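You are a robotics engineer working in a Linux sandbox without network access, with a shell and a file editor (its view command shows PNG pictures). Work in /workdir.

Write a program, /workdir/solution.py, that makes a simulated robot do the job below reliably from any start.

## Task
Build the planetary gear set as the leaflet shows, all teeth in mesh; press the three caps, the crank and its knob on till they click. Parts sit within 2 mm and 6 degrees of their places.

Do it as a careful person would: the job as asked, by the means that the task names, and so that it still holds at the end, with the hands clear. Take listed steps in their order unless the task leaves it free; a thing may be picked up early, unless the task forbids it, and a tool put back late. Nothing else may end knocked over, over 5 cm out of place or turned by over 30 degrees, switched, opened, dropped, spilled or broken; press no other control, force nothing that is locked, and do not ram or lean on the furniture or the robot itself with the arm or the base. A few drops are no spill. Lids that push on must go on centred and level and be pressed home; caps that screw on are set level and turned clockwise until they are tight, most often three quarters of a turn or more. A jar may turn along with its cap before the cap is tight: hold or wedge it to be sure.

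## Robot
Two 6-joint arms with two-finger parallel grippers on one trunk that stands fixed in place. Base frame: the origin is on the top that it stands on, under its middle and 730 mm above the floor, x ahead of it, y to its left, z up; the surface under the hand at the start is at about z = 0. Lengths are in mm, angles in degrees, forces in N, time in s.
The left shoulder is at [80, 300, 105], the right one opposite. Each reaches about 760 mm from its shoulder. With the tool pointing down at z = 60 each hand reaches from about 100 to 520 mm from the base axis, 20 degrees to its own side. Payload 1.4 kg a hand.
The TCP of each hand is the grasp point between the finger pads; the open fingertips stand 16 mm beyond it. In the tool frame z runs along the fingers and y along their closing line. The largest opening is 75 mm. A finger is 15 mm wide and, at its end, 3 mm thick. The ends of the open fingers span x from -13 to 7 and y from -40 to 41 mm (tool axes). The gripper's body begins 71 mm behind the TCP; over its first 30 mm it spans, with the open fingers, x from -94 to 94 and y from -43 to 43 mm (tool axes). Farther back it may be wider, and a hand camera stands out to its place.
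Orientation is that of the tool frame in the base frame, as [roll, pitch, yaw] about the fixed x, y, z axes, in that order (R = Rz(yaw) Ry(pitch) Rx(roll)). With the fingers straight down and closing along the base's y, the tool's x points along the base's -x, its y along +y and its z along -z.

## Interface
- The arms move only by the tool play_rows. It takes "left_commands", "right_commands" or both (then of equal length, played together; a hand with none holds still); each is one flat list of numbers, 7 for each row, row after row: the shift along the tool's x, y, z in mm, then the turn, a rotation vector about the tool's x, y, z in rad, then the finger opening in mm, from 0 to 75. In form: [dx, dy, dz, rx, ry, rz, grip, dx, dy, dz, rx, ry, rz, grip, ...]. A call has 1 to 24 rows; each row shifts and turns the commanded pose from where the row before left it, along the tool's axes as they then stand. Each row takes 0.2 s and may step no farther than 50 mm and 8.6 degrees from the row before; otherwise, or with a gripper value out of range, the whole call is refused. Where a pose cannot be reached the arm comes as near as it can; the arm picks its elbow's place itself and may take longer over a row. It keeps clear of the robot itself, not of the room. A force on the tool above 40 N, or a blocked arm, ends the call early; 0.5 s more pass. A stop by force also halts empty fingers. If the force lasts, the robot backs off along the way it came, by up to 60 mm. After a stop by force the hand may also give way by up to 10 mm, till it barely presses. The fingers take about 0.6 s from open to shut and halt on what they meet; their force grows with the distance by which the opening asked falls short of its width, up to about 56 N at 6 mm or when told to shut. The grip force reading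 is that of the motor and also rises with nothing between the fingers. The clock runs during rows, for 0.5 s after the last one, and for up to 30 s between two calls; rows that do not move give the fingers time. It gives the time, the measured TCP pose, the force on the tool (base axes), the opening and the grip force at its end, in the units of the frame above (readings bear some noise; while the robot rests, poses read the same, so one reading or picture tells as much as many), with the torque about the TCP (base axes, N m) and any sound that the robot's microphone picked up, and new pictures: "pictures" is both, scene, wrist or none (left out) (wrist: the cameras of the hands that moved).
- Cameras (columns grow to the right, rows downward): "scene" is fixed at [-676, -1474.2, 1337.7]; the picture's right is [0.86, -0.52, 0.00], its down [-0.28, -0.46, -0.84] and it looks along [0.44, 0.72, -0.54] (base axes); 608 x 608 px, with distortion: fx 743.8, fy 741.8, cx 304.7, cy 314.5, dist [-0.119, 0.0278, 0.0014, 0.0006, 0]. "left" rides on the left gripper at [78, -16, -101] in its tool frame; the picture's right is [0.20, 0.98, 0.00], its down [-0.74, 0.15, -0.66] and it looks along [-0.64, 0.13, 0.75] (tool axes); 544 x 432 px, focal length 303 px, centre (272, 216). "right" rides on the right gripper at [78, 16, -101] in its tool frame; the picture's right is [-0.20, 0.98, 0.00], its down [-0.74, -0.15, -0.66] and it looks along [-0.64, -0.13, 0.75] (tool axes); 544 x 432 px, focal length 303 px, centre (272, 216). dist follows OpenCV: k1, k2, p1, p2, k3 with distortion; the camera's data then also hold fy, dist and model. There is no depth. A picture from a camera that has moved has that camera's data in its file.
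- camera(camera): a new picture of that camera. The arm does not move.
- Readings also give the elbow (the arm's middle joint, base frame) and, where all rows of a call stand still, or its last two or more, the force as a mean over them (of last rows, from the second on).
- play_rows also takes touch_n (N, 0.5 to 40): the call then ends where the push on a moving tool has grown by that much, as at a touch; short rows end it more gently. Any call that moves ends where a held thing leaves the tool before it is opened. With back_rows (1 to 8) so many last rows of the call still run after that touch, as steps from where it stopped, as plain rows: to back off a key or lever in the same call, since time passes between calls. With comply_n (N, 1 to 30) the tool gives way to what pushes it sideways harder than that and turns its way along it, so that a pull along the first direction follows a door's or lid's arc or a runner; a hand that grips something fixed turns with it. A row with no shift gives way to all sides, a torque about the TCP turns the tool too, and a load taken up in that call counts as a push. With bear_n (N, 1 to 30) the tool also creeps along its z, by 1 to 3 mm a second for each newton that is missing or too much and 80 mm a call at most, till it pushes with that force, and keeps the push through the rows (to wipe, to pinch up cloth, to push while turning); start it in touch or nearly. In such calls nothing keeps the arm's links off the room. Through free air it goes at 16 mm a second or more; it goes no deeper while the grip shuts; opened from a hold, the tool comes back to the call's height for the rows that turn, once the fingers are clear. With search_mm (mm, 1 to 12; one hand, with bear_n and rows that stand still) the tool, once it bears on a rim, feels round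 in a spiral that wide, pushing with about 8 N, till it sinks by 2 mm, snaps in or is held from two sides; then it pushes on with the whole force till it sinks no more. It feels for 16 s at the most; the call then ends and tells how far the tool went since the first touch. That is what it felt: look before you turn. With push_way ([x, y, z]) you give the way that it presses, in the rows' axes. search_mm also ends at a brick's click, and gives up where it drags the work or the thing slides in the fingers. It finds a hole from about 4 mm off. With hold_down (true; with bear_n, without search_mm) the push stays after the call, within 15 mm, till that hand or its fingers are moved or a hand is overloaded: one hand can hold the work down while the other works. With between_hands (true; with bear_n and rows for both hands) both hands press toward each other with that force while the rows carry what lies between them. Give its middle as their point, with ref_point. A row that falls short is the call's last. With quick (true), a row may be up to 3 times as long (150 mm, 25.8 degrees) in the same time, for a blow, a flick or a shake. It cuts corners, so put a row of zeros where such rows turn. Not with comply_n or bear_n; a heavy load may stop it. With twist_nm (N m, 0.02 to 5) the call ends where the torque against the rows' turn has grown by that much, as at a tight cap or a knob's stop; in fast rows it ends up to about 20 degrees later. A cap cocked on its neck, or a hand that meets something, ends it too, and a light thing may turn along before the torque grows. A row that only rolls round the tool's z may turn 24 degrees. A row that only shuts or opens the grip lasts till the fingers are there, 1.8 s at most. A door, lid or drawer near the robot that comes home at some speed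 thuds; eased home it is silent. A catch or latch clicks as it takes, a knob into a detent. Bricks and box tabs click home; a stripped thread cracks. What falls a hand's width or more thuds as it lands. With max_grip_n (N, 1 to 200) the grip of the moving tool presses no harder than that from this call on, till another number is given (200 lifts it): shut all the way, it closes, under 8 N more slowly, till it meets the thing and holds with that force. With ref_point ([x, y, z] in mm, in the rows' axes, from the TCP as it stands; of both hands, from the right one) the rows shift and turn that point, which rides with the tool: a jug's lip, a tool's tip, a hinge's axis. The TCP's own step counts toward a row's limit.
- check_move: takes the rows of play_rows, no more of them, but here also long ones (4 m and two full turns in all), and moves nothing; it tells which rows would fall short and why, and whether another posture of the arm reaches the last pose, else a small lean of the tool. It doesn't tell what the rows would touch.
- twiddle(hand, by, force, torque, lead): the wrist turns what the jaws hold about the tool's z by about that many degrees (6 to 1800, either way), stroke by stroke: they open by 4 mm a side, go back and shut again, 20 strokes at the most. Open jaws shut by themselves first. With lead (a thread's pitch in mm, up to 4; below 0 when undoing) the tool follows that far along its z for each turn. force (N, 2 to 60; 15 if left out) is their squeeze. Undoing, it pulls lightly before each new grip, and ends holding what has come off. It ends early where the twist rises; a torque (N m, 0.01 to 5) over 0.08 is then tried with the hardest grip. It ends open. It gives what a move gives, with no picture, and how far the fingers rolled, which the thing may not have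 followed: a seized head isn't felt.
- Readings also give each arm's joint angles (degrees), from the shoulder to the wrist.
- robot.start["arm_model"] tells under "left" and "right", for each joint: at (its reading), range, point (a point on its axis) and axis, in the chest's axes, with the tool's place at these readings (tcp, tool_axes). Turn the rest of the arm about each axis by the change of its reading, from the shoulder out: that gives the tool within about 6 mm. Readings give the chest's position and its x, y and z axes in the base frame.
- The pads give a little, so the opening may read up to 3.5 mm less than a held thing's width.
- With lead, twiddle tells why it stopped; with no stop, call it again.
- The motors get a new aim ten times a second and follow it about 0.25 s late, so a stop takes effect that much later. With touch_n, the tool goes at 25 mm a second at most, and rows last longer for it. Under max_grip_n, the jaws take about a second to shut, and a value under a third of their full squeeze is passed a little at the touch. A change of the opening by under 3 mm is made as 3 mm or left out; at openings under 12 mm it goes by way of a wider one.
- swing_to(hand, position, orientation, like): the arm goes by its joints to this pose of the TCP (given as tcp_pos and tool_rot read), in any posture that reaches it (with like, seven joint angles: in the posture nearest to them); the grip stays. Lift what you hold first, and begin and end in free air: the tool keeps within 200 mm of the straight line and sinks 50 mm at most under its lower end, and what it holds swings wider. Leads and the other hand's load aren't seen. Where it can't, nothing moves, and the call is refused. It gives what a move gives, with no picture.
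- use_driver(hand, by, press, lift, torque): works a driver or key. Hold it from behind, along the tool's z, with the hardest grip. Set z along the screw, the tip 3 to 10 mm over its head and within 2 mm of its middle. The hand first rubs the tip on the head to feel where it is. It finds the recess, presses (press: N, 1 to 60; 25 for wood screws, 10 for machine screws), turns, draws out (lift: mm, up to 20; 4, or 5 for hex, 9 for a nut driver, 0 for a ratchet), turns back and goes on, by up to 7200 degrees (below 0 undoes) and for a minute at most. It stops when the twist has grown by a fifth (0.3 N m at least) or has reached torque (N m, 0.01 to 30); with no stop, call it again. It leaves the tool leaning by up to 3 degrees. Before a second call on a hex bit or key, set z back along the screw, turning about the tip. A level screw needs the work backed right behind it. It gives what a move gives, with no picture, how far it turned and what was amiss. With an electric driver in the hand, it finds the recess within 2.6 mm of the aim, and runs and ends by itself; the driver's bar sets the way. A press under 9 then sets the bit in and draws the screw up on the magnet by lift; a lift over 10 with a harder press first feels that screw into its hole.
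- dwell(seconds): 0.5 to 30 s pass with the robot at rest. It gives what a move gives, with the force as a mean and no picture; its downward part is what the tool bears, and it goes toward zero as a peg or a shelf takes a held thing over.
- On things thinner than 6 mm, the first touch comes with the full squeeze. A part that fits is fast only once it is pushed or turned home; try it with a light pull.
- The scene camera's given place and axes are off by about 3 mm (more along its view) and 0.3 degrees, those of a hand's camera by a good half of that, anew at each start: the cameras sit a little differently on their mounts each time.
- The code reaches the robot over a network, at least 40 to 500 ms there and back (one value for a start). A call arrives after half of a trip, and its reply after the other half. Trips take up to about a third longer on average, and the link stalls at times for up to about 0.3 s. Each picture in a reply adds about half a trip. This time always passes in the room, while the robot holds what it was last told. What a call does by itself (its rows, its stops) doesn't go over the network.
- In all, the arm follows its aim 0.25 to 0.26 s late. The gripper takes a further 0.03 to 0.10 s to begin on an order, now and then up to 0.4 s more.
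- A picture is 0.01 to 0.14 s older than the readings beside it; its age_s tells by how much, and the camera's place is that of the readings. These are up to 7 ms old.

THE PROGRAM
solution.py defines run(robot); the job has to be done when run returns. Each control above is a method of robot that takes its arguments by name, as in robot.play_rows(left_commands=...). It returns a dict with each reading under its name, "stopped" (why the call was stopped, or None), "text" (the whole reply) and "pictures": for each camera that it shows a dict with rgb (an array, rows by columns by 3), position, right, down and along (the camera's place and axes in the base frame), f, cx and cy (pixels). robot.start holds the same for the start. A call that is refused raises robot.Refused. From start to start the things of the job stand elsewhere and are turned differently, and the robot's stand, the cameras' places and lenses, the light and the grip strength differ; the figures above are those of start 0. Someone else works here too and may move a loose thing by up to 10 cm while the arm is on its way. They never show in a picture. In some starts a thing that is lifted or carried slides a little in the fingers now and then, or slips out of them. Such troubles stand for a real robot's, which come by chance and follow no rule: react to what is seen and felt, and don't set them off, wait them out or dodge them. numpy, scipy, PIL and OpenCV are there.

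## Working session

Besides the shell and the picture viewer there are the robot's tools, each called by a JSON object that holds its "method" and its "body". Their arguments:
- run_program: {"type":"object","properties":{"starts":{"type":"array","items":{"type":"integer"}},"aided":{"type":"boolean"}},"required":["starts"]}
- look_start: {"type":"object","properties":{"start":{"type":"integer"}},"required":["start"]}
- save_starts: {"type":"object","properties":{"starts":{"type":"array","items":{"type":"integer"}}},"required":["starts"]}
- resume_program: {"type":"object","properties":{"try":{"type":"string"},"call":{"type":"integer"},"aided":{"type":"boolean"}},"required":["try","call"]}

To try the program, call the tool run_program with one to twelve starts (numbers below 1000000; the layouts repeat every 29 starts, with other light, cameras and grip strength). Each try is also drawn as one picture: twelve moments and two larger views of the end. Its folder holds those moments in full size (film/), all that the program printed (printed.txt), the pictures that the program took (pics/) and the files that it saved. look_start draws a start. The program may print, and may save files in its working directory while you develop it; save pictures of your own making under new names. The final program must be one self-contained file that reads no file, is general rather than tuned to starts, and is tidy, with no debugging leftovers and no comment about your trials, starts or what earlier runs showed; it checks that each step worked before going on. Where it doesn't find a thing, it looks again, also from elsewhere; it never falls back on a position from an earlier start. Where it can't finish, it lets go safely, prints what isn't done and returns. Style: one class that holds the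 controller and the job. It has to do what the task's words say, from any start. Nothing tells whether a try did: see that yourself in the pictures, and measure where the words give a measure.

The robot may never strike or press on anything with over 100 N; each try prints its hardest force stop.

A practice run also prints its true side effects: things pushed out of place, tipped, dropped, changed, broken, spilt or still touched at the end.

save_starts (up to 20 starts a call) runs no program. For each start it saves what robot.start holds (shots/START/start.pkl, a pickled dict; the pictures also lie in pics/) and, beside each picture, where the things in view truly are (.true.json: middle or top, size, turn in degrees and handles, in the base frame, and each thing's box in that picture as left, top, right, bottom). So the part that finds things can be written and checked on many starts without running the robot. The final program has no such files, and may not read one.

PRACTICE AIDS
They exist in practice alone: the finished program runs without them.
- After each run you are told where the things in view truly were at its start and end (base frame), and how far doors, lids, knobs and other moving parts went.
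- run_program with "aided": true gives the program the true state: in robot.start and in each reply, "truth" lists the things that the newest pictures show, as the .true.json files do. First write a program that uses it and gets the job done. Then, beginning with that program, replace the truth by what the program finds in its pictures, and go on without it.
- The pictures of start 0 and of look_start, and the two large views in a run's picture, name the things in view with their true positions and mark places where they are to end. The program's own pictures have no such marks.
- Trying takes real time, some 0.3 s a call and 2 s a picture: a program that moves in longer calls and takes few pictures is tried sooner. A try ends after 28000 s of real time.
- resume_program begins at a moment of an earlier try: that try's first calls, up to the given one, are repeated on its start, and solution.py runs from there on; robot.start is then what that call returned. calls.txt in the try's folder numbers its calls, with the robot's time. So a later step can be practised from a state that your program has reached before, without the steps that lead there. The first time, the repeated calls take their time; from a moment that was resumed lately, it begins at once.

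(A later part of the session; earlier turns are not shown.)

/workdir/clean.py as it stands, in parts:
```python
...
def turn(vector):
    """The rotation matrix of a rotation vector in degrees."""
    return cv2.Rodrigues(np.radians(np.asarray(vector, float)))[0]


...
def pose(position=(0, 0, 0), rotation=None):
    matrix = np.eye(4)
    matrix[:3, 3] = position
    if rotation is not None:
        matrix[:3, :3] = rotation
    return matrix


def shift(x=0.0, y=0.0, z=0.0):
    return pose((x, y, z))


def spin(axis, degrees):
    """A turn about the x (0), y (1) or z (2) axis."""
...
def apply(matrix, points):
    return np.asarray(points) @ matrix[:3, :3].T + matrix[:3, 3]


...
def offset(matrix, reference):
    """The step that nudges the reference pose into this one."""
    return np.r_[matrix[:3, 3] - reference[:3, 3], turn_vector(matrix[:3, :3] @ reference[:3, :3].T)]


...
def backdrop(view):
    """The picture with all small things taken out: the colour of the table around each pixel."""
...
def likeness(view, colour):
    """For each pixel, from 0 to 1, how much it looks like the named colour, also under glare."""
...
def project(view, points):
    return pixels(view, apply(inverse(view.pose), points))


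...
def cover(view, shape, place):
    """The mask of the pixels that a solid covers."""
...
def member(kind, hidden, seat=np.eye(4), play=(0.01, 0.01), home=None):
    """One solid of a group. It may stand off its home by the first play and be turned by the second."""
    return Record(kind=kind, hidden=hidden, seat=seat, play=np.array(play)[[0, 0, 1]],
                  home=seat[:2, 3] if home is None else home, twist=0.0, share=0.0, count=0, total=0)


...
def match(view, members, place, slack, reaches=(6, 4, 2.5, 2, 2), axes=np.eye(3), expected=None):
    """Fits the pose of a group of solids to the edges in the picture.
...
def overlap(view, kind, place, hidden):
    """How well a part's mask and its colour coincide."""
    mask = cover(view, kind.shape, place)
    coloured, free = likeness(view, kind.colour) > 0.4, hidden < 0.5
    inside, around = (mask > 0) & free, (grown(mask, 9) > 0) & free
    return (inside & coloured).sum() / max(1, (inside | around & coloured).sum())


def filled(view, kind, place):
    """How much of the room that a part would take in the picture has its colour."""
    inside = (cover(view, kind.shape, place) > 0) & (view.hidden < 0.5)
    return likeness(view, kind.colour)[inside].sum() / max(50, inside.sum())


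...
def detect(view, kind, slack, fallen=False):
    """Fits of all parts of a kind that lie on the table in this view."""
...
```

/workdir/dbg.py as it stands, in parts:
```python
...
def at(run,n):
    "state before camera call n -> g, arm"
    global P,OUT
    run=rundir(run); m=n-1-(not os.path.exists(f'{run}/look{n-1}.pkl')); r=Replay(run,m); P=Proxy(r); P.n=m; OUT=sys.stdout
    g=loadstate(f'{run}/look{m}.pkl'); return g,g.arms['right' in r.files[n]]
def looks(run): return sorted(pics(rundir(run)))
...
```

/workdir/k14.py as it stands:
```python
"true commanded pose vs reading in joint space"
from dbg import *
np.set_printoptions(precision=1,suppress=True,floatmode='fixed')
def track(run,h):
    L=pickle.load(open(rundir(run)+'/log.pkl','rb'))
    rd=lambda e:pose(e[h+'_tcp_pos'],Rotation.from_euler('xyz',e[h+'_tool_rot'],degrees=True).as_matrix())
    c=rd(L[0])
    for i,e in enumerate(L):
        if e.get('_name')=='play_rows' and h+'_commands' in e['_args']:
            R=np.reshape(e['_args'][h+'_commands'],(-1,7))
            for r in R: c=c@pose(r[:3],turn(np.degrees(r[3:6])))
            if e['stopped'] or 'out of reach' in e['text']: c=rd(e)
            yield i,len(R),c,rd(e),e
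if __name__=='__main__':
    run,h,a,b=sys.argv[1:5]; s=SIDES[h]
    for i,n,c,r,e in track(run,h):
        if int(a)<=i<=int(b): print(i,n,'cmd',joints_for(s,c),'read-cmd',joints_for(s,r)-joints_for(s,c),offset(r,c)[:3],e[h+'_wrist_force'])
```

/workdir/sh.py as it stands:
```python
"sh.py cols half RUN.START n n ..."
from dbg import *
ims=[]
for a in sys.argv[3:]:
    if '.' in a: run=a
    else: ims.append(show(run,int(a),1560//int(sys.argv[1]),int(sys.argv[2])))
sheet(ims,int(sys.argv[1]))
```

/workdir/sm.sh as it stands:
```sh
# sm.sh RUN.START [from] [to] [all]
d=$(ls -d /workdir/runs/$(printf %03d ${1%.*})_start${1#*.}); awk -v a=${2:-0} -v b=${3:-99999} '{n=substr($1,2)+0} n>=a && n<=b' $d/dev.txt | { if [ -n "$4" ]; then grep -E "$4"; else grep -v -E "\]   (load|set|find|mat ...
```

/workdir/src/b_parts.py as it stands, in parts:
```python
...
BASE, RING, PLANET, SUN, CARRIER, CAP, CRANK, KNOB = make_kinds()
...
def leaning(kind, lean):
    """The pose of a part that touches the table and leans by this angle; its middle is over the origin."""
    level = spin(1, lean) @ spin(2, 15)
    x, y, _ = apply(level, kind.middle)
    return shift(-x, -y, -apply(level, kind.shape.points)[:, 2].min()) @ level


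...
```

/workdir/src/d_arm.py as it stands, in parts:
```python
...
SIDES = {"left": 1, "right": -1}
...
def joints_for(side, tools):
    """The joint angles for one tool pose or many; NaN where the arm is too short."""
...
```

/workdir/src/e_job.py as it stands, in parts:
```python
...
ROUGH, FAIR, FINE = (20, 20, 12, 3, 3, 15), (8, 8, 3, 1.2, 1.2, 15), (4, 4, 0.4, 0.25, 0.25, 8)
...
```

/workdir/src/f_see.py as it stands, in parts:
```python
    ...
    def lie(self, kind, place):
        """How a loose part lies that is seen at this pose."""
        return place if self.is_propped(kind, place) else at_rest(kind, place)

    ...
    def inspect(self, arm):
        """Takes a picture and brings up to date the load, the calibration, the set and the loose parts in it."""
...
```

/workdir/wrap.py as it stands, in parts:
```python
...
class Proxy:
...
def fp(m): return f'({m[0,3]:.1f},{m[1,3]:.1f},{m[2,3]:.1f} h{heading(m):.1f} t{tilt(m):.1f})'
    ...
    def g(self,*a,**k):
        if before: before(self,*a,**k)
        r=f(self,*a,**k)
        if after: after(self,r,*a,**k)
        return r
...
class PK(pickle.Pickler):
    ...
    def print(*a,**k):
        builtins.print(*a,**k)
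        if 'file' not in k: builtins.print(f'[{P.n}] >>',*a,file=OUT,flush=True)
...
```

```bash
cd /workdir && for s in 82 83; do n=$(grep "knob is not in its place" runs/038_start$s/dev.txt | head -1 | sed 's/\[\([0-9]*\)\].*/\1/'); echo == $s; W=190 sh sm.sh 38.$s $((n-62)) $((n+1)) . | grep -v "  mat "; done
```

```text
== 82
[594 837]   train -144.0 -> error 51.8
[594 837]   find (213.7,98.5,7.5 h-149.7 t90.0) moved 0.6 [ 0.69 -0.69]
[600 844]   find (214.1,98.2,7.5 h-149.7 t90.0) moved 0.5 [ 0.86 -0.86]
[603 847]   find (214.1,97.8,7.5 h-150.1 t90.0) moved 0.5 [ 1.06 -1.06]
[607 853]   load [ 0.36  0.05  0.11 -0.    1.39  0.68] 1.00/19  [ 1.31 -1.31]
[611 864]   load [ 0.18  0.01 -0.05  0.1  -0.75  1.94] 1.00/19  [ 1.54 -1.54]
[611 864]   train 148.0 -> error 23.8
[611 864]   set (409.6,-58.8,0.4 h129.6 t0.1) 0.99/96 0.88/318 0.65/63 0.98/49 0.43/6 0.89/25 0.78/35 0.93/67 0.00/0 0.00/0 0.99/119 [9.5, -17.8, -137.5, 11.7, -28.6, -0.7, -118.5] 
[616 885]   load [-0.06 -0.43  0.12 -0.09  0.37 -2.85] 0.65/13  [ 1.76 -1.76]
[616 885]   set (410.3,-57.4,-0.2 h129.6 t0.3) 1.00/75 0.95/196 0.00/0 0.86/6 0.79/19 0.00/0 1.00/13 0.77/41 0.86/50 0.00/0 1.00/40 [9.7, -17.8, -137.5, 11.7, -28.6, -0.7, -118.9] 
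[625 895]   set (409.7,-58.0 h129.3 t0.4) 0.99/86 0.87/222 0.64/14 0.83/15 0.97/37 0.00/0 0.90/28 0.92/66 0.87/55 0.00/0 0.97/56 [10.2, -17.8, -137.5, 17.1, -28.6, -1.4, -117.7] 
[635 906]   lined (-17.7,-33.1,51.0 h137.3) (449,-41,84 yaw71 pitch-59) [ 0.36  0.38 12.12 -0.14  0.05  0.15]
[639 910]   lowered 0.6 [-0.25 -0.29  0.61 -0.15 -0.21 -0.13]
[643 916]   press 20 F [0.54, -0.72, 20.07] peak [  1.8   2.  -10.1] after [ 1.7  1.6  0.4  0.7  0.1 -0. ] 
[644 920]       [] 14 z 85.3 F [2.6, 0.1, 3.6] o 13.8 STOP
[644 920]   press 28 F None peak [ 0.  -0.1 -2.8] after [-2.4 -2.5  5.6 -2.5  1.1 -0.2] 
[648 928] OVERSEE left (415,-44,100 yaw75 pitch-10)
[650 930]   set (405.6,-58.9,-0.2 h129.7 t0.3) 0.98/164 0.86/500 0.82/61 0.82/59 0.94/138 0.94/15 0.95/61 0.88/63 1.00/72 0.80/8 0.84/69 0.00/0 [9.7, -17.4, -135.8, 15.9, -28.6, 0.4, -118.2]
[650 930] SEAT crank knob None False
[651 933] OVERSEE left (410,-45,94 yaw75 pitch-9)
[653 934]   set (405.2,-59.1,0.2 h129.5 t0.2) 0.99/160 0.82/479 0.87/65 0.91/68 0.90/137 1.00/18 0.95/61 0.93/67 1.00/72 0.83/10 0.84/69 0.00/0 [9.7, -17.1, -135.3, 15.7, -28.6, 0.4, -118.0]
[653 934] SEAT crank knob None False
[653] >> Setback: the crank knob is not in its place.
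== 83
[672 1029]   lowered 2.6 [-0.16 -0.69  2.57  0.19 -0.3   0.03]
[674 1032]       [] 11 z 56.5 F [-0.9, -0.8, 18.8] o 18.5  heard: snap
[676 1035]   press 20 F [-0.88, -0.47, 19.31] peak [ 0.4 -0.2 -3.9] after [ 1.1  0.5 -1.7 -0.4  0.2  0. ] SNAP
[680 1039]   set (399.0,24.4,0.1 h91.0 t0.2) 0.98/101 0.91/361 0.64/61 0.67/58 0.88/22 0.97/38 0.96/89 0.00/0 1.00/72 0.81/58 0.93/85 [-21.8, 98.5, -19.5, 128.4, -173.0, -119.8, 8.0] 
[680 1039] SEAT crank 0.3 True
[680 1039] PLAN crank knob (319.6,-270.1,7.5 h-65.2 t90.0) right (302,-278,17 yaw25 pitch25) 
[684 1054]   find (317.1,-262.7,7.5 h-69.3 t90.0) moved 8.2 [ 0.09 -0.09]
[690 1061]   find (317.5,-261.8,7.5 h-68.8 t90.0) moved 1.1 [ 0.26 -0.26]
[693 1066]   find (318.3,-261.4,7.5 h-68.3 t90.0) moved 1.0 [ 0.47 -0.47]
[698 1073]   load [-1.11 -0.02 -0.07  0.    0.37 -0.54] 0.78/14  [ 0.67 -0.67]
[702 1085]   load [ 0.43 -0.17  0.04 -0.07  0.77 -2.75] 1.00/19  [ 0.9 -0.9]
[702 1085]   set (397.4,23.9,-1.0 h91.1 t0.1) 0.99/73 0.93/239 0.49/44 1.00/53 0.00/0 0.64/18 0.75/36 0.00/0 0.94/68 0.91/51 0.88/67 [-21.8, 98.5, -20.2, 128.4, -173.0, -119.5, 7.7] 
[708 1092]   set (397.7,23.5,-1.0 h90.9 t0.1) 0.96/75 0.93/256 0.52/48 0.98/49 0.45/5 0.76/29 0.80/43 0.00/0 0.99/71 0.94/51 0.88/64 [-21.9, 98.5, -21.2, 128.4, -173.0, -119.8, 7.4] 
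[714 1099]   lined (37.7,4.5,51.0 h52.4) (383,65,81 yaw151 pitch-64) [ 0.22  0.2  11.46  0.   -0.1   0.03]
[718 1104]   lowered 1.4 [-0.28 -0.07  1.38  0.01 -0.1   0.03]
[722 1110]   press 20 F [0.61, -0.24, 19.63] peak [-2.4  0.8 -8. ] after [-1.6  1.4 -0.3 -0.3  0.1  0.4] 
[723 1114]       [] 14 z 72.1 F [-1.2, -2.4, 0.1] o 13.6 STOP
[723 1114]   press 28 F None peak [ 0.9 -0.3 -1.8] after [ 2.1 -3.   7.1 -3.8 -1.7  1. ] 
[729 1131] OVERSEE right (402,8,95 yaw-75 pitch-11)
[731 1132]   set (398.2,24.0,0.1 h91.2 t0.4) 0.99/137 0.83/463 0.63/57 0.86/76 1.00/88 0.88/22 0.97/59 1.00/27 0.89/64 0.90/65 0.99/79 0.00/0 [-22.2, 98.2, -20.6, 126.6, -170.1, -120.2, 8.9]
[731 1132] SEAT crank knob None False
[732 1136] OVERSEE right (401,9,96 yaw-75 pitch-10)
[734 1137]   set (397.9,24.4,0.3 h91.2 t0.4) 1.00/145 0.84/470 0.64/58 0.78/69 0.99/81 1.00/28 0.94/62 1.00/27 0.86/62 0.94/68 0.98/81 0.00/0 [-22.3, 98.3, -20.6, 126.4, -171.1, -120.2, 9.0]
[734 1137] SEAT crank knob None False
[734] >> Setback: the crank knob is not in its place.
```

```bash
cd /workdir && cat > kn1.py <<'EOF'
import glob,re,sys
for d in sorted(glob.glob('/workdir/runs/0[2-9][0-9]_start*')):
    if int(d.split('/')[-1][:3])<int(sys.argv[1]): continue
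    try: L=open(d+'/dev.txt').read().split('\n')
    except: continue
    on=False; out=[]
    for l in L:
        if 'PLAN' in l: on='knob' in l
        if not on: continue
        if 'lined' in l: m=re.search(r'pitch(-?\d+)',l); out.append('| p'+m[1])
        if 'lowered' in l: out.append('l'+l.split()[3])
        if ' press ' in l:
            pk=re.search(r'peak \[(.*?)\]',l)[1].split(); out.append(l.split()[3]+'N'+'('+pk[2]+')'+('SNAP' if 'SNAP' in l else ''))
        if 'PRESS_ON' in l: out.append('free')
        if 'left the tool' in l: out.append('LEFT')
        if 'TURN' in l: break
    if out: print(d.split('/')[-1].replace('_start','.'),' '.join(out))
EOF
python kn1.py 26; grep -h "left the tool" runs/038_start82/dev.txt runs/038_start83/dev.txt runs/038_start80/dev.txt runs/038_start81/dev.txt | cut -c1-400
```

```text
026.16 | p-59 l-0.0 20N(-8.1) 28N(-10.1) free 28N(-8.5)SNAP
026.17 | p-59 l-0.1 20N(-10.9) 28N(-14.7) free 28N(-10.3)SNAP
026.18 | p-59 l6.2 | p-59 l6.7 l6.5 | p-59 l6.4 | p-59 l6.5 | p-59 l6.3 | p-60 l6.9 l6.6 l6.6 l6.3 | p-59 l6.3 | p-60 l6.6 l6.8 l5.2 | p-59 l7.2 l6.7 l5.6 | p-59 l6.0 | p-59 l6.4 | p-59 l6.4 | p-59 l6.3 | p-59 l6.3 | p-58 l6.3 | p-59 l6.6 l6.7 l11.3 l6.3
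026.19 | p-56 l8.1 l8.3 l7.8 l1.3 20N(-8.8)SNAP
026.20 | p-60 l7.2 l7.3 l7.7 l7.0 l7.6 l7.1 l-0.2 20N(-6.8) 28N(-10.4)SNAP
026.21 | p-58 l7.6 l7.2 l7.4 l7.0 l7.1 l7.2 l0.8 20N(-7.8)SNAP
029.22 | p-69 l-0.0 20N(-9.)SNAP
029.23 | p-60 l2.2 20N(-9.4) 28N(-14.3) free 28N(-11.1)SNAP
029.24 | p-0 l6.8 l7.1 l6.4 l6.7 l6.6 l6.3 l6.9 l6.4 l6.9 l7.1 l7.0 | p-0 l8.1 l7.7 l7.7 l7.8 l7.8 l8.1 l7.9 l7.8 l7.5 l6.9 l8.1 | p0 l7.1 l7.3 l7.3 l7.5 l7.0 l7.4 l7.6 l7.3 l7.5 l7.4 l7.5 | p0 l8.0 l8.4 l8.1 l8.4 l7.9 l8.1 l8.2 l8.1 l8.2 l8.0 l8.0 | p-0 l7.9 l7.2 l7.6 l7.1 l8.3 l7.6 l7.4 l7.4 l8.0 l8.0 l7.5 | p0 l7.0 l7.0 l7.0 l7.1 l6.9 l7.3 l7.2 l7.3 l6.8 l7.2 l7.5 | p-1 l7.2 l7.6 l7.1 l8.2 l7.5 l7.2 l7.1 l7.3 l6.8 l7.5 l7.3 | p2 l7.7 l7.6 l7.8 l7.7 l7.7 l7.4 l7.3 l7.8 l7.5 l7.7 l7.7 | p2 l8.2 l8.6 l8.0 l9.1 l8.4 l8.8 l8.4 l8.4 l8.6 l8.7 l8.5 | p-0 l8.2 l8.0 l7.9 l7.6 l7.9 l8.0 l8.2 l7.8 l7.9 l7.8 l6.8 | p1 l7.6 l7.8 l7.5 l7.5 l8.0 l7.5 l7.8 l8.0 l7.7 l7.7 l7.5 | p-1 l7.3 l7.5 l7.3 l7.3 l7.5 l7.7 l7.6 l7.6 l7.7 l7.0 l7.5 | p0 l7.9 l7.4 l7.4 l7.5 l7.9 l7.3 l7.2 l7.4 l6.9 l7.4 l7.0 | p2 l8.1 l7.7 l8.2 l7.6 l8.0 l8.2 l8.0 l7.9 l7.7 l8.6 l8.1 | p-1 l7.2 l7.5 l7.1 l6.8 l7.4 l7.5 l7.5 l7.5 l6.5 l7.3 l7.6 | p-0 l7.5 l7.6 l7.6 l7.7 l7.7 l7.5 l7.5 l7.5 l7.7 l8.1 l7.6 | p1 l7.6 l7.3 l7.8 l8.0 l7.6 l7.3 l7.6 l8.2 l7.4 l7.9 l7.2
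029.25 | p-59 l0.6 20N(-7.5) 28N(-11.2) free 28N(-11.5) free 35N(-13.2) free 35N(-11.3)SNAP
029.26 | p-59 l0.2 20N(-8.) 28N(-13.5) free 28N(-7.3)SNAP
029.27 | p-59 l0.9 20N(-9.6) 28N(-12.3) free 28N(-9.5)SNAP
029.28 | p-59 l6.4 l6.8 l6.6 l7.1 l7.2 l0.9 20N(-8.7) 28N(-10.4) free 28N(-7.6)SNAP
030.63 | p-60 l1.2 20N(-11.4)SNAP
031.53 | p-62 l3.2 20N(-12.1) 28N(-13.4) free 28N(-14.5) free 35N(0.5)SNAP
031.58 | p-60 l8.4 l1.5 20N(-7.2) 28N(-8.3) free 28N(-8.3)SNAP
031.59 | p-59 l1.2 20N(-8.9) 28N(-10.4)SNAP
031.60 | p-58 l7.0 l7.1 l6.8 l0.9 20N(-8.7) 28N(-10.4) free 28N(-11.7) free 35N(-12.9)SNAP
031.61 | p-59 l0.5 20N(-9.7) 28N(-13.8)SNAP
031.65 | p-58 l2.6 20N(-6.8) 28N(-9.4)SNAP
032.62 | p-67 l0.6 20N(-8.7) 28N(-12.7) free 28N(-9.7)SNAP
032.64 | p-58 l0.9 20N(-7.9)SNAP
032.66 | p-58 l7.9 l1.6 20N(-7.9) 28N(-14.) free 28N(-10.5)SNAP
032.67 | p-64 l1.3 20N(-7.9)SNAP
032.68 | p-59 l0.7 20N(-9.2) 28N(-10.9)SNAP
032.69 | p-59 l8.1 l8.2 l8.6 l8.6 l8.4 l0.8 20N(-11.3) 28N(-2.8)SNAP
032.70 | p-59 l1.3 20N(-8.2) 28N(-10.4) free 28N(-8.4)SNAP
033.71 | p-59 l2.0 20N(-7.3) 28N(-9.5) free 28N(-8.8)SNAP
033.72 | p-67 l0.8 20N(-9.5) 28N(-14.2) free 28N(-10.2)SNAP
033.73 | p-59 l0.8 20N(-9.9)SNAP
033.74 | p-58 l1.0 20N(-8.8) 28N(-13.2) free 28N(-10.2)SNAP
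033.75 | p-59 l7.4 l7.7 l7.8 l7.6 l8.0 l7.9 l8.4 l8.0 l7.7 l8.1 l8.3 | p-58 l0.1 20N(-12.9) 28N(-2.1) free 28N(-12.4) free 35N(0.9)SNAP
033.76 | p-60 l1.5 20N(-8.)SNAP
033.77 | p-60 l0.8 20N(-8.5)SNAP
033.78 | p-59 l7.3 l1.2 20N(-7.1) 28N(-10.9) free 28N(-6.2)SNAP
036.14 | p-63 l0.2 20N(-9.7) 28N(-15.3) free 28N(-12.5) free 35N(-18.4)SNAP
038.79 | p-59 l7.3 l0.7 20N(-7.9) 28N(-9.8) free 28N(-7.2)SNAP
038.80 LEFT | p-59 l-0.1 20N(-9.1) 28N(-14.1)SNAP
038.81 | p-60 l1.1 20N(-11.)SNAP
038.82 | p-59 l0.6 20N(-10.1) 28N(-2.8)
038.83 | p-64 l1.4 20N(-8.) 28N(-1.8)
038.84 | p-60 l0.6 20N(-8.2)SNAP
038.86 | p-58 l0.1 20N(-10.) 28N(-12.9) free 28N(-12.1)SNAP
[563 839]       [] 20 z 71.4 F [-1.6, 0.6, -0.4] o 0.0 stopped in row 7 (right hand): the held thing left the tool; the commanded pose is now the measured one stopped in row 7 (right hand): the held thing left the tool; the commanded pose is now the measured one
[561 812]       [] 24 z 66.1 F [0.1, -0.8, 0.3] o 0.0 stopped in row 16 (right hand): the held thing left the tool; the commanded pose is now the measured one stopped in row 16 (right hand): the held thing left the tool; the commanded pose is now the measured one
[69 116]       [] 6 z 54.5 F [-0.8, -0.5, -2.6] o 0.0 stopped in row 6 (left hand): the held thing left the tool; the commanded pose is now the measured one stopped in row 6 (left hand): the held thing left the tool; the commanded pose is now the measured one
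```

```bash
cd /workdir && python sh.py 3 75 38.82 625 650 38.83 708 731 38.80 0 2>&1 | tail -3; python k14.py 38.82 left 636 646;  python k14.py 38.83 right 715 726
```

```text
  File "/workdir/dbg.py", line 34, in show
    n=max(k for k in looks(run) if k<=n); g,arm=at(run,n); OUT=open('/dev/null','w')
ValueError: max() iterable argument is empty
636 3 cmd [21.7 51.7 67.3 53.2 29.8 95.9] read-cmd [-0.1 -0.2 -0.0 -0.2  0.0  0.1] [1.1 0.2 2.2] [-0.5, -0.2, 0.7]
637 2 cmd [21.7 51.8 67.6 52.8 29.8 96.0] read-cmd [-0.0  0.1 -0.5  0.4  0.0 -0.2] [ 0.8 -0.1  1.6] [-3.1, 1.4, 0.3]
638 2 cmd [21.6 51.9 68.2 51.8 29.8 96.1] read-cmd [ 0.1  0.1 -0.4  0.3  0.0 -0.3] [ 0.1 -0.8  1.3] [7.2, -1.2, -0.6]
639 1 cmd [21.6 52.1 68.4 51.5 29.8 96.2] read-cmd [ 0.1 -0.1 -0.2  0.1  0.0 -0.3] [ 0.0 -0.6  1.5] [0.3, 0.2, -0.2]
640 1 cmd [21.6 52.0 68.2 51.7 29.7 95.9] read-cmd [ 0.0  0.0 -0.1  0.0  0.1  0.1] [ 0.2 -0.0 -0.2] [-2.1, 0.4, 0.0]
641 11 cmd [21.7 59.0 72.3 54.5 51.0 95.7] read-cmd [ -0.1  -6.6  -4.1  -2.7 -19.0   0.6] [ 24.1 -36.0 120.3] [0.5, -0.4, 20.5]
642 5 cmd [21.7 53.3 69.0 52.3 34.0 95.9] read-cmd [-0.2 -1.1 -1.4 -0.0 -3.2 -0.2] [ 4.2 -3.1 24.2] [-2.5, 0.7, 2.1]
643 1 cmd [21.5 52.2 67.6 52.4 30.6 95.6] read-cmd [-0.1  0.3 -0.8  1.0 -0.2 -0.2] [0.6 0.2 1.7] [-7.1, 1.4, 0.0]
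644 14 cmd [21.6 52.3 67.7 52.3 27.8 96.0] read-cmd [0.0 0.0 0.0 0.0 0.0 0.0] [0.0 0.0 0.0] [2.6, 0.1, 3.6]
645 1 cmd [21.6 52.3 67.7 52.3 27.8 96.0] read-cmd [-0.0  0.2 -0.2  0.2  4.2 -0.2] [  3.1   2.7 -12.5] [1.4, -0.3, 0.4]
646 3 cmd [21.6 50.8 64.9 56.6 29.9 95.9] read-cmd [0.1 0.9 0.8 0.2 4.9 0.3] [ -0.0   4.0 -25.2] [-1.2, 1.0, -1.2]
715 3 cmd [ 67.1  52.5  70.9  61.1 151.8 -86.0] read-cmd [-0.0 -0.6  0.5 -0.5  0.2 -0.2] [ 0.2 -0.4  3.3] [-0.3, 1.4, 0.8]
716 2 cmd [ 67.2  52.8  71.2  60.5 151.8 -85.9] read-cmd [-0.0 -0.7  0.4 -0.4  0.2 -0.1] [ 0.2 -0.2  4.2] [-0.7, -0.6, -0.8]
717 2 cmd [ 67.1  53.1  71.5  60.0 151.8 -86.0] read-cmd [ 0.1 -0.9  0.8 -0.6  0.3 -0.1] [-0.5 -0.4  4.3] [0.4, -1.8, 1.1]
718 1 cmd [ 67.1  53.2  71.3  60.1 151.7 -86.0] read-cmd [ 0.1 -0.9  0.7 -0.4  0.3 -0.1] [-0.6 -0.6  4.7] [-0.5, -1.8, 0.6]
719 1 cmd [ 67.2  52.9  71.4  60.2 151.9 -86.0] read-cmd [ 0.1 -0.4  0.3  0.0  0.2  0.4] [-0.9 -0.3  2.4] [0.0, -3.0, 0.1]
720 11 cmd [ 67.3  59.5  74.6  59.1 130.3 -85.6] read-cmd [ 0.2 -6.1 -3.4  2.1 20.4 -0.6] [ 34.1  19.2 112.5] [0.1, 0.6, 19.7]
721 5 cmd [ 67.3  54.3  71.8  60.4 147.7 -85.5] read-cmd [ 0.1 -1.6 -0.2 -0.2  3.8 -0.3] [ 4.0  3.1 24.3] [0.7, 6.1, 3.3]
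722 1 cmd [ 67.4  53.1  71.0  60.6 151.4 -85.6] read-cmd [ 0.2 -0.6  0.8 -0.4  0.7 -0.3] [-1.0 -0.3  3.1] [-0.6, 1.3, -1.0]
723 14 cmd [ 67.4  52.3  72.7  60.5 155.3 -87.9] read-cmd [0.0 0.0 0.0 0.0 0.0 0.0] [0.0 0.0 0.0] [-1.2, -2.4, 0.1]
724 1 cmd [ 67.4  52.3  72.7  60.5 155.3 -87.9] read-cmd [-0.0 -0.1 -0.3 -0.5 -3.6  0.2] [-1.7  1.6 -9.2] [-0.2, -1.6, 1.8]
725 4 cmd [ 67.3  49.7  70.0  65.4 153.5 -87.9] read-cmd [-0.1  1.2 -0.4 -0.1 -4.3  0.5] [ -2.3   0.1 -19.8] [0.9, 1.9, -0.6]
726 3 cmd [ 67.5  48.3  69.7  66.0 155.5 -88.2] read-cmd [-0.4  1.3 -0.3 -0.0 -4.8  0.9] [ -0.9  -1.6 -22.7] [-1.3, -4.1, -1.4]
```

```bash
cd /workdir && grep -h "stopped in row" runs/038_start8[23]/dev.txt runs/032_start69/dev.txt runs/033_start75/dev.txt runs/031_start53/dev.txt | cut -c1-300; python sh.py 4 70 38.82 625 650 38.83 708 731; python - <<'EOF'
import pickle
for r,ns in (('038_start82',(641,644)),('038_start83',(720,723))):
    L=pickle.load(open(f'/workdir/runs/{r}/log.pkl','rb'))
    for n in ns: print(r,n,[l for l in L[n]['text'].split('\n') if not l.startswith(('chest','right' if '82' in r else 'left'))])
EOF
```

```text
[644 920]       [] 14 z 85.3 F [2.6, 0.1, 3.6] o 13.8 stopped in row 14 (left hand): the arm was blocked; the commanded pose is now the measured one stopped in row 14 (left hand): the arm was blocked; the commanded pose is now the measured one
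[563 839]       [] 20 z 71.4 F [-1.6, 0.6, -0.4] o 0.0 stopped in row 7 (right hand): the held thing left the tool; the commanded pose is now the measured one stopped in row 7 (right hand): the held thing left the tool; the commanded pose is now the measured one
[723 1114]       [] 14 z 72.1 F [-1.2, -2.4, 0.1] o 13.6 stopped in row 14 (right hand): the arm was blocked; the commanded pose is now the measured one stopped in row 14 (right hand): the arm was blocked; the commanded pose is now the measured one
[685 911]       [] 14 z 76.9 F [0.1, 1.8, 3.5] o 13.8 stopped in row 14 (right hand): the arm was blocked; the commanded pose is now the measured one heard: snap | stopped in row 14 (right hand): the arm was blocked; the commanded pose is now the measured one
[78 146]       [] 24 z 65.4 F [1.1, -0.6, 1.2] o 0.0 stopped in row 15 (left hand): the held thing left the tool; the commanded pose is now the measured one stopped in row 15 (left hand): the held thing left the tool; the commanded pose is now the measured one
[892 1456]       [] 14 z 73.6 F [0.4, -0.4, 0.7] o 13.7 stopped in row 14 (left hand): the arm was blocked; the commanded pose is now the measured one stopped in row 14 (left hand): the arm was blocked; the commanded pose is now the measured one
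[927 1526]       [] 17 z 95.7 F [-1.0, 0.6, 2.5] o 0.0 stopped in row 17 (left hand): the arm was blocked (hand on something outside); the commanded pose is now the measured one heard: snap | stopped in row 17 (left hand): the arm was blocked (hand on something outside); the commanded pose is now th
[619 814]       [] 17 z 89.0 F [0.3, 0.4, 0.7] o 0.0 stopped in row 17 (left hand): the arm was blocked (hand on something outside); the commanded pose is now the measured one heard: snap | stopped in row 17 (left hand): the arm was blocked (hand on something outside); the commanded pose is now the 
038_start82 641 ['clock: 913.8', 'left_tcp_pos: [457.2, -33.6, 69.2]', 'left_tool_rot: [-175.7, -58.2, -111.9]', 'left_wrist_force: [0.5, -0.4, 20.5]', 'left_mean force: [0.54, -0.72, 20.07]', 'left_moment: [-0.12, 0.08, 0.01]', 'left_opening: 13.8', 'left_grip_force: 58.7', 'left_joint angles: [21.6, 52.3, 0.0, 68.4, 51.5, 32.1, 96.4]', 'left_elbow: [273.2, 216.1, 266.0]', "left joints allow a turn about the tool's z of: [220.0, -20.0]"]
038_start82 644 ['clock: 920.3', 'left_tcp_pos: [454.7, -36.5, 85.3]', 'left_tool_rot: [-174.8, -62.4, -113.4]', 'left_wrist_force: [2.6, 0.1, 3.6]', 'left_mean force: [0.64, -0.65, 26.55]', 'left_moment: [-0.04, -0.06, -0.06]', 'left_opening: 13.8', 'left_grip_force: 59.1', 'left_joint angles: [21.6, 52.3, 0.0, 67.5, 52.4, 27.7, 96.0]', 'left_elbow: [273.0, 215.9, 265.9]', "left joints allow a turn about the tool's z of: [220.0, -20.0]", 'stops so far: 1', 'stopped in row 14 (left hand): the arm was blocked; the commanded pose is now the measured one']
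038_start83 720 ['clock: 1107.5', 'right_tcp_pos: [387.4, 54.7, 57.3]', 'right_tool_rot: [175.1, -60.8, -20.1]', 'right_wrist_force: [0.1, 0.6, 19.7]', 'right_mean force: [0.61, -0.24, 19.63]', 'right_moment: [-0.17, -0.14, 0.02]', 'right_opening: 13.6', 'right_grip_force: 52.2', 'right_joint angles: [67.5, 53.3, 0.0, 71.1, 61.2, 150.7, -86.2]', 'right_elbow: [149.0, -86.0, 262.8]', "right joints allow a turn about the tool's z of: [210.0, -30.0]"]
038_start83 723 ['clock: 1113.8', 'right_tcp_pos: [390.3, 52.3, 72.1]', 'right_tool_rot: [171.4, -65.1, -15.7]', 'right_wrist_force: [-1.2, -2.4, 0.1]', 'right_mean force: [0.19, -1.75, 27.35]', 'right_moment: [-0.1, -0.38, 0.09]', 'right_opening: 13.6', 'right_grip_force: 51.6', 'right_joint angles: [67.4, 52.3, 0.0, 72.7, 60.5, 155.3, -87.8]', 'right_elbow: [148.1, -89.0, 266.0]', "right joints allow a turn about the tool's z of: [210.0, -30.0]", 'stops so far: 1', 'stopped in row 14 (right hand): the arm was blocked; the commanded pose is now the measured one']
```

View /workdir/v/a.png

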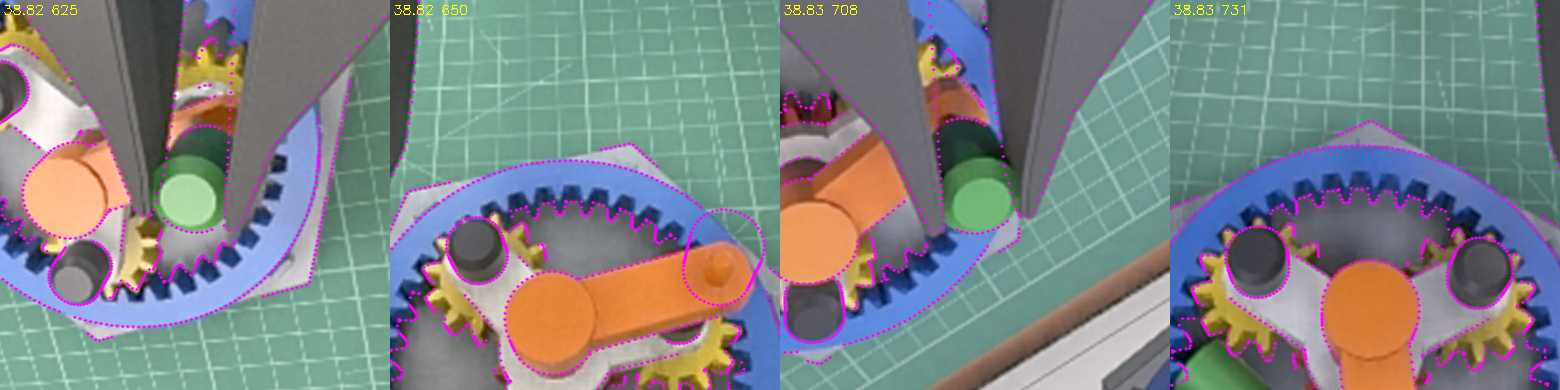

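```bash
cd /workdir && W=200 sh sm.sh 38.85 0 900 "knob|SURVEY|>>" | head -40; W=200 sh sm.sh 38.81 60 900 "PLAN crank|load|>>|PLAN ring" | grep -A7 -E "PLAN crank \(|>>" | tail -32
```

```text
[54 87] SURVEY 1 sightings 62
[54 87]     crank knob (221.7,-38.0,7.5 h-46.1 t90.0) 4.37 [ 0.04 -0.04]
[58] >> Setback: the ring is no longer there.
[112 217] SURVEY 2 sightings 142
[112 217]     crank knob (222.9,-37.4,7.5 h-45.4 t90.0) 3.3 [ 0.01 -0.01]
[567 954] PLAN crank knob (222.2,-33.7,7.5 h-44.4 t90.0) left (213,-43,18 yaw-134 pitch-0)  rest (288.7,5.0,7.5 h-60.0 t90.0)
[572 972] PLAN crank knob (207.8,-47.6,7.5 h134.6 t90.0) left (222,-33,16 yaw-135 pitch30) 
[576 981] PLAN crank knob (223.7,-32.9,7.5 h-45.6 t90.0) left (210,-46,17 yaw44 pitch20) 
[596] >> Setback: the crank knob is no longer there.
[655 1143] CONFIRM crank knob (220.6,-38.8,7.5 h-46.6 t90.0) 0.9 False
[655 1143] CONFIRM crank knob (663.8,200.1,7.5 h-104.6 t90.0) 0.2 False
[655 1143] CONFIRM crank knob (688.4,256.7,7.5 h-78.3 t90.0) 0.2 False
[655 1143] SURVEY 3 sightings 360
[655] >> Setback: the crank knob is not to be seen.
[714 1267] CONFIRM crank knob (221.2,-38.1,7.5 h-46.2 t90.0) 0.9 False
[714 1267] CONFIRM crank knob (700.1,268.6,7.5 h-75.1 t90.0) 0.22 False
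[714 1267] SURVEY 4 sightings 376
[714] >> Setback: the crank knob is not to be seen.
[773 1396] CONFIRM crank knob (220.3,-40.2,7.5 h-46.4 t90.0) 0.9 False
[773 1396] CONFIRM crank knob (684.7,253.6,7.5 h-79.8 t90.0) 0.21 False
[773 1396] CONFIRM crank knob (693.5,185.4,7.5 h-104.3 t90.0) 0.19 False
[773 1396] SURVEY 5 sightings 392
[773] >> Setback: the crank knob is not to be seen.
[832 1521] CONFIRM crank knob (221.2,-38.7,7.5 h-45.6 t90.0) 0.9 False
[832 1521] CONFIRM crank knob (697.2,265.8,7.5 h-75.8 t90.0) 0.2 False
[832 1521] SURVEY 6 sightings 407
[832] >> Setback: the crank knob is not to be seen.
[891 1646] CONFIRM crank knob (219.7,-40.8,7.5 h-45.4 t90.0) 0.9 False
[891 1646] CONFIRM crank knob (681.2,249.1,7.5 h-80.7 t90.0) 0.21 False
[894 1654] CONFIRM crank knob (473.2,190.6,18.1 h-60.5 t90.8) 0.16 False
[894 1654] CONFIRM crank knob (673.0,191.8,7.5 h-105.3 t90.0) 0.14 False
[894 1654] SURVEY 7 sightings 425
[894] >> Setback: the crank knob is not to be seen.
[69] >> Setback: the ring slipped out of the fingers.
[123 191] PLAN ring (432.3,243.1 h19.2) left (453,288,18 yaw-26 pitch-0) 
[127] >> Setback: the ring is no longer there.
[181 302] PLAN ring (437.4,340.3 h16.9) left (483,360,18 yaw-68 pitch-0) 
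[202 356]   load [-0.13  0.06  0.06  0.01 -0.01 -3.23] 0.61/291  
[206 365]   load [ 0.3   0.11 -0.09  0.12  0.3  -0.62] 0.95/438  
[247 410]   load [ 0.23  0.11  0.2   0.   -0.1  -0.52] 0.99/116  
[250 415]   load [-0.08  0.04  0.05 -0.05  0.62 -0.07] 0.98/116  
[285 456]   load [ 0.51  0.2  -0.13 -0.06 -0.96 -0.14] 0.90/85  
[289 465]   load [-0.09  0.06  0.11  0.29 -0.68  0.11] 0.91/86  
--
[611 881] PLAN crank (324.7,-208.7 h-43.5) right (323,-206,18 yaw126 pitch-25) 
[636 918]   load [-1.01 -0.18  0.07 -0.55 -1.46 -0.51] 1.00/73  
[641 935]   load [ 0.02 -0.01  0.08  0.32  0.2   0.26] 1.00/73  
[647] >> Setback: the crank cannot be fitted as it is held.
[647 944] PLAN crank (291.4,-12.0 h134.8) left (290,-9,18 yaw-55 pitch10) 
[668 979]   load [0.48 0.14 0.3  0.24 1.46 0.64] 0.99/77  
[671 986]   load [-0.05 -0.1   0.07 -0.24 -0.59  0.31] 0.91/70  
[699 1019] PLAN crank knob (323.6,132.5,7.5 h-12.8 t90.0) right (319,112,16 yaw77 pitch30) 
[721 1058]   load [-0.06 -0.02  0.04 -0.09  0.76 -0.19] 0.79/15  [ 1.78 -1.78]
[725 1069]   load [ 0.2  -0.17 -0.05  0.1  -0.71  0.27] 0.58/11  [ 2.01 -2.01]
[782] >> The set is built.
```

```bash
cd /workdir && W=200 sh sm.sh 38.85 566 600 . | grep -v " mat " ; python sh.py 4 100 38.85 572 576 580 588 592 596 655 714
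```

```text
[567 954]   set (396.1,158.6,0.3 h33.3 t0.1) 0.99/143 0.84/374 1.00/21 0.66/59 0.70/69 0.86/25 0.91/78 0.00/0 0.78/56 0.74/53 0.94/110 [140.2, -13.4, -135.3, 15.4, 179.7, -119.9, 0.7] 
[567 954] SEAT crank 0.4 True
[567 954] PLAN crank knob (222.2,-33.7,7.5 h-44.4 t90.0) left (213,-43,18 yaw-134 pitch-0)  rest (288.7,5.0,7.5 h-60.0 t90.0)
[571 969]   find (207.8,-47.6,7.5 h134.6 t90.0) moved 109.2 [ 0. -0.]
[572 972] PLAN crank knob (207.8,-47.6,7.5 h134.6 t90.0) left (222,-33,16 yaw-135 pitch30) 
[575 979]   find (223.7,-32.9,7.5 h-45.6 t90.0) moved 110.1 [ 0.19 -0.19]
[576 981] PLAN crank knob (223.7,-32.9,7.5 h-45.6 t90.0) left (210,-46,17 yaw44 pitch20) 
[580 996]   find (221.7,-32.4,7.5 h-46.0 t90.0) moved 2.1 [ 0.27 -0.27]
[591 1010]   find (222.0,-32.1,7.5 h-46.0 t90.0) moved 0.5 [ 0.44 -0.44]
[596] >> Setback: the crank knob is no longer there.
```

View /workdir/v/a.png

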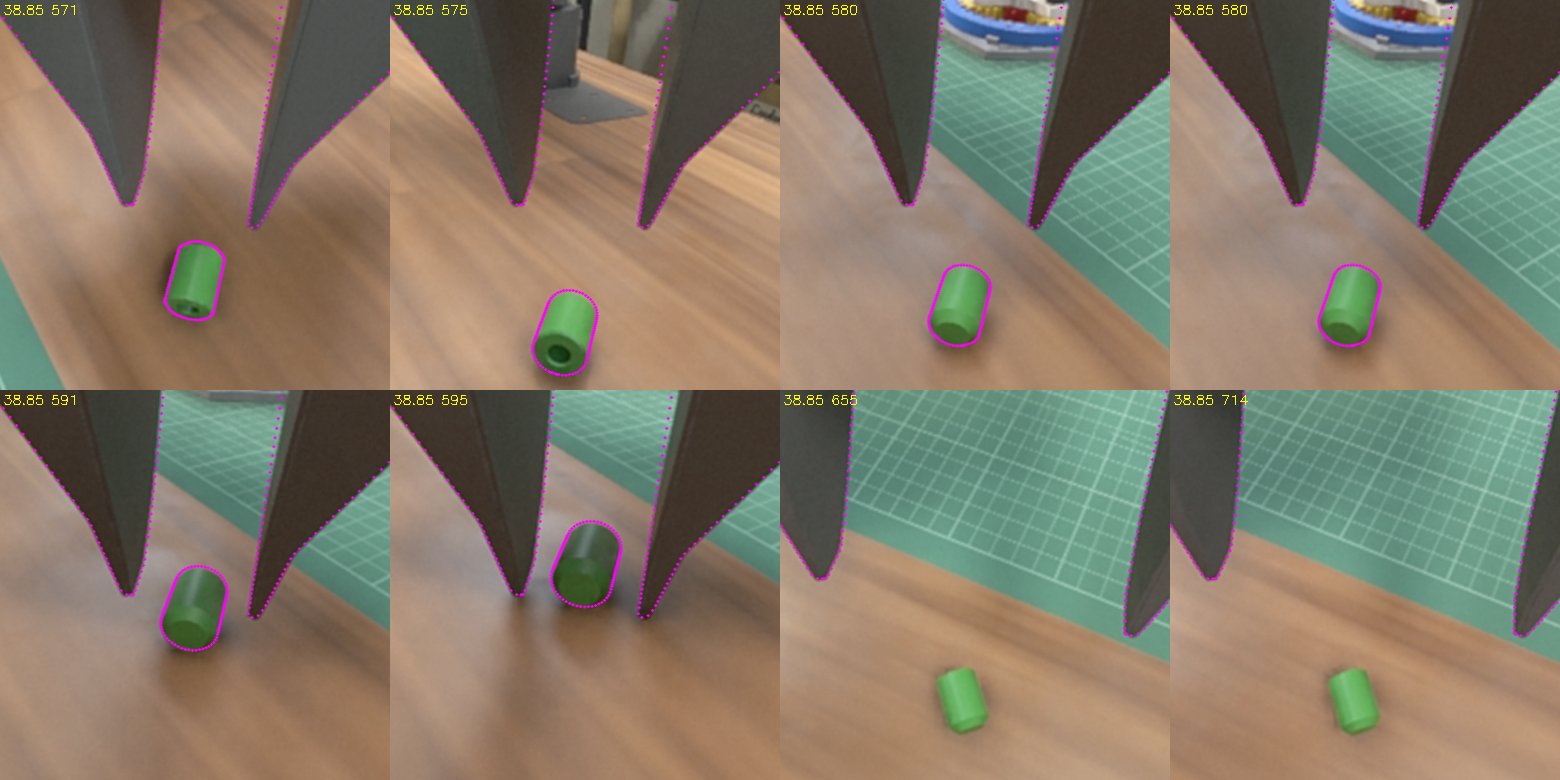

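```bash
cd /workdir && cat > /tmp/q.py <<'EOF'
import sys; sys.path.insert(0,'/workdir')
from dbg import *
import dbg
ims=[]
for n in (571,580,591,595,655,714):
    n=max(k for k in looks('38.85') if k<=n); g,arm=at('38.85',n); dbg.OUT=open('/dev/null','w'); v=g.inspect(arm)
    p0=shift(213,-46)@spin(2,-46)@leaning(KNOB,90)
    f=match(v,[member(KNOB,v.hidden)],p0,FAIR,(10,6,4,2.5,2,2))
    print(n,fp(f.pose),'share %.2f count %d overlap %.2f filled %.2f'%(f.share,f.count,overlap(v,KNOB,f.pose,v.hidden),filled(v,KNOB,f.pose)),[(fp(d.pose),round(d.score,2),fp(g.lie(KNOB,d.pose))) for d in detect(v,KNOB,FAIR)])
    m=cover(v,KNOB.shape,f.pose)>0; print('   rgb',np.percentile(v.image[m],[15,50,85],axis=0).round().tolist(),'table',backdrop(v)[m].mean(0).round(),arm.whites[-1],len(arm.whites))
    c=project(v,apply(f.pose,KNOB.middle)).astype(int); sl=np.s_[c[1]-40:c[1]+40,c[0]-40:c[0]+40]
    ims.append(cv2.resize(np.vstack([np.clip(v.image[sl][...,::-1]*1.3,0,255),np.dstack([likeness(v,'green')[sl]*255]*3)]).astype('u1'),None,fx=2.5,fy=2.5))
cv2.imwrite('v/a.png',np.hstack(ims))
EOF
python /tmp/q.py
```

```text
571 (207.1,-38.1,7.7 h44.0 t89.9) share 0.29 count 29 overlap 0.59 filled 0.66 [('(207.1,-48.5,4.7 h135.7 t90.3)', np.float64(0.93), '(207.1,-48.5,7.5 h134.4 t90.0)')]
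   rgb [[49.0, 58.0, 36.0], [61.0, 104.0, 47.0], [82.0, 132.0, 60.0]] table [107.  79.  53.] [1.02 1.   0.98] 84
580 (207.7,-37.5,8.3 h39.8 t90.6) share 0.26 count 26 overlap 0.55 filled 0.60 [('(208.4,-44.8,5.0 h133.0 t89.7)', np.float64(0.89), '(208.4,-44.8,7.5 h133.9 t90.0)')]
   rgb [[51.0, 72.0, 30.0], [76.0, 101.0, 60.0], [125.0, 144.0, 79.0]] table [137. 109.  85.] [1.05 1.   0.95] 86
591 (207.1,-38.6,8.8 h40.1 t90.6) share 0.33 count 29 overlap 0.53 filled 0.55 [('(208.8,-44.6,5.4 h132.8 t89.7)', np.float64(0.74), '(208.8,-44.6,7.5 h133.9 t90.0)')]
   rgb [[36.0, 58.0, 20.0], [51.0, 71.0, 41.0], [91.0, 86.0, 65.0]] table [120.  97.  78.] [1.05 1.   0.95] 87
595 (207.6,-39.5,8.8 h29.1 t90.3) share 0.43 count 32 overlap 0.42 filled 0.42 []
   rgb [[33.0, 44.0, 18.0], [44.0, 58.0, 34.0], [75.0, 70.0, 64.0]] table [114.  98.  79.] [1.06 0.99 0.95] 88
655 (206.5,-37.9,7.7 h44.4 t89.7) share 0.36 count 36 overlap 0.58 filled 0.65 [('(207.5,-47.0,1.9 h133.9 t89.8)', np.float64(0.91), '(207.5,-47.0,7.5 h134.5 t90.0)')]
   rgb [[70.0, 99.0, 53.0], [83.0, 132.0, 68.0], [135.0, 167.0, 80.0]] table [152. 114.  81.] [1.06 0.99 0.94] 98
714 (206.3,-37.7,7.7 h47.1 t90.5) share 0.37 count 37 overlap 0.57 filled 0.64 [('(207.5,-46.8,1.4 h133.7 t89.8)', np.float64(0.9), '(207.5,-46.8,7.5 h134.4 t90.0)')]
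   rgb [[70.0, 98.0, 54.0], [84.0, 128.0, 69.0], [137.0, 165.0, 80.0]] table [152. 112.  81.] [1.07 0.98 0.95] 108
```

View /workdir/v/a.png

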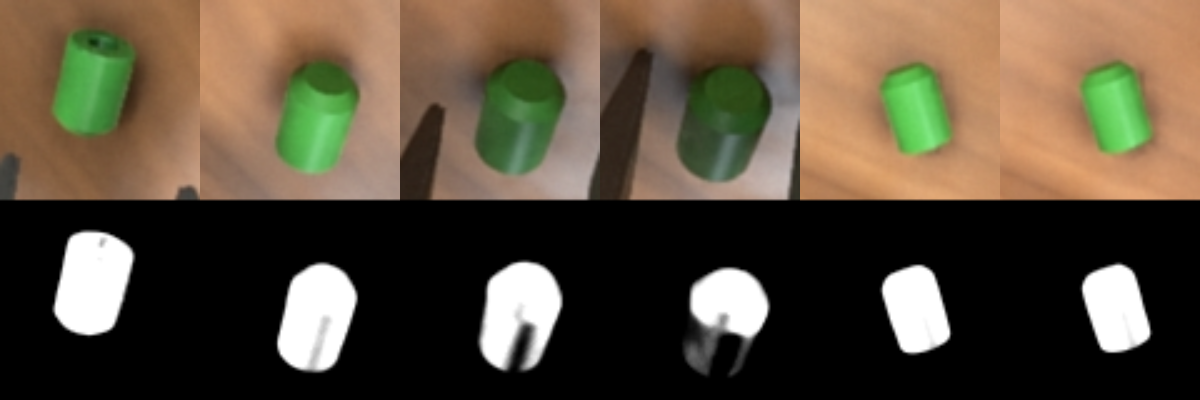

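```bash
cd /workdir && cat > pr1.py <<'EOF'
from dbg import *
from k14 import track
import re,collections
np.set_printoptions(precision=1,suppress=True,floatmode='fixed')
rows=[];S=collections.Counter()
for d in sorted(glob.glob('runs/03[1238]_start*')):
    run=d[5:8].lstrip('0')+'.'+d.split('start')[1]
    kind=None;free=False
    for l in open(d+'/dev.txt'):
        if 'PLAN' in l: kind=l.split('PLAN ')[1].split(' (')[0]; free=False
        if 'PRESS_ON' in l: free=True
        if ' press ' in l: S[kind,free,l.split()[3],'SNAP' in l]+=1
    for h in SIDES:
        prev=None
        for i,n,c,r,e in track(run,h):
            f=e.get(h+'_mean force')
            if f and f[2]>24 and prev is not None:
                R=np.reshape(e['_args'][h+'_commands'],(-1,7)); cc=prev
                for q in R: cc=cc@pose(q[:3],turn(np.degrees(q[3:6])))
                s=SIDES[h]; r0=prev
                rows.append((np.abs(joints_for(s,cc)-joints_for(s,r0)).max(),np.linalg.norm(offset(cc,r0)[:3]),np.linalg.norm(offset(cc,r0)[3:]),f[2],bool(e['stopped']),run,i,joints_for(s,cc)-joints_for(s,r0)))
            prev=c
for r in sorted(rows,key=lambda r:-r[0])[:24]: print('%.1f %.0f %.1f %.1f'%r[:4],*r[4:])
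for k in sorted(S): print(k,S[k])
EOF
python pr1.py
```

```text
30.5 143 32.9 26.0 False 32.62 599 [-0.1  6.7  4.3  1.1 30.5  0.3]
29.8 158 32.5 26.6 False 33.72 588 [ -0.0   8.1   4.6   2.1 -29.8   2.1]
29.8 173 32.1 27.4 True 38.83 723 [  0.2   9.0   5.1  -2.1 -29.8  -0.3]
29.7 120 30.5 25.3 False 33.78 585 [-0.1  5.1  3.5 -1.5 29.7 -0.5]
29.5 189 35.1 26.6 True 38.82 644 [-0.0 10.2  4.9  4.5 29.5 -0.6]
29.5 164 32.3 27.0 False 31.61 819 [ 0.0  8.7  4.7 -0.2 29.5  0.2]
29.4 146 31.5 26.5 False 33.74 610 [-0.0  7.4  4.3 -0.0 29.4 -0.4]
29.4 158 33.5 25.9 False 32.66 621 [-0.1  8.2  4.7  3.0 29.4  0.5]
29.3 151 31.3 26.5 False 38.80 702 [ -0.3   7.8   4.6  -1.6 -29.3  -0.5]
28.5 197 35.2 26.7 True 32.69 685 [  0.2   9.8   6.9   4.3 -28.5   0.3]
28.4 158 28.8 26.9 False 31.53 580 [ 0.2  8.7  3.6 -8.3 28.4  0.1]
27.9 129 27.9 26.8 False 32.70 699 [-0.1  6.4  3.7 -8.4 27.9 -0.3]
27.4 140 27.5 25.9 False 38.86 658 [-0.1  7.8  3.4 -8.8 27.4  0.1]
27.0 141 27.0 27.1 False 31.60 606 [ -0.0   7.5   3.5 -11.1 -27.0   0.5]
26.9 139 26.8 27.4 False 31.59 572 [  0.1   7.3   3.9 -11.0 -26.9   0.0]
26.8 142 26.9 28.4 False 31.65 781 [  0.2   7.9   3.2  -9.9 -26.8  -1.2]
26.1 112 28.6 26.1 False 31.58 560 [  0.1   2.8   0.4 -26.1  17.2  -0.1]
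25.8 181 37.1 25.2 True 33.75 892 [  0.2   9.4   5.5  12.6 -25.8   0.8]
25.6 130 25.8 26.9 False 32.68 592 [  0.1   6.7   3.2 -12.8  25.6   0.1]
24.6 123 25.4 26.1 False 38.79 600 [ -0.0   6.2   2.5 -15.4  24.6   0.2]
24.5 119 25.3 27.0 False 33.71 585 [ -0.0   5.8   2.7 -14.9 -24.5  -0.0]
14.9 157 31.3 31.9 True 33.75 927 [-0.6 12.5  6.0  9.1 14.9 -0.1]
14.1 119 22.9 26.7 False 31.53 600 [  0.0   9.1   4.8   4.3 -14.1   0.1]
12.5 105 21.6 26.2 False 38.86 683 [-0.2  8.0  5.0  4.7 12.5 -0.7]
('crank', False, '20', False) 15
('crank', False, '20', True) 14
('crank', False, '28', True) 15
('crank knob', False, '20', False) 21
('crank knob', False, '20', True) 7
('crank knob', False, '28', False) 15
('crank knob', False, '28', True) 6
('crank knob', True, '28', False) 3
('crank knob', True, '28', True) 10
('crank knob', True, '35', True) 3
('pin cap', False, '20', True) 87
```

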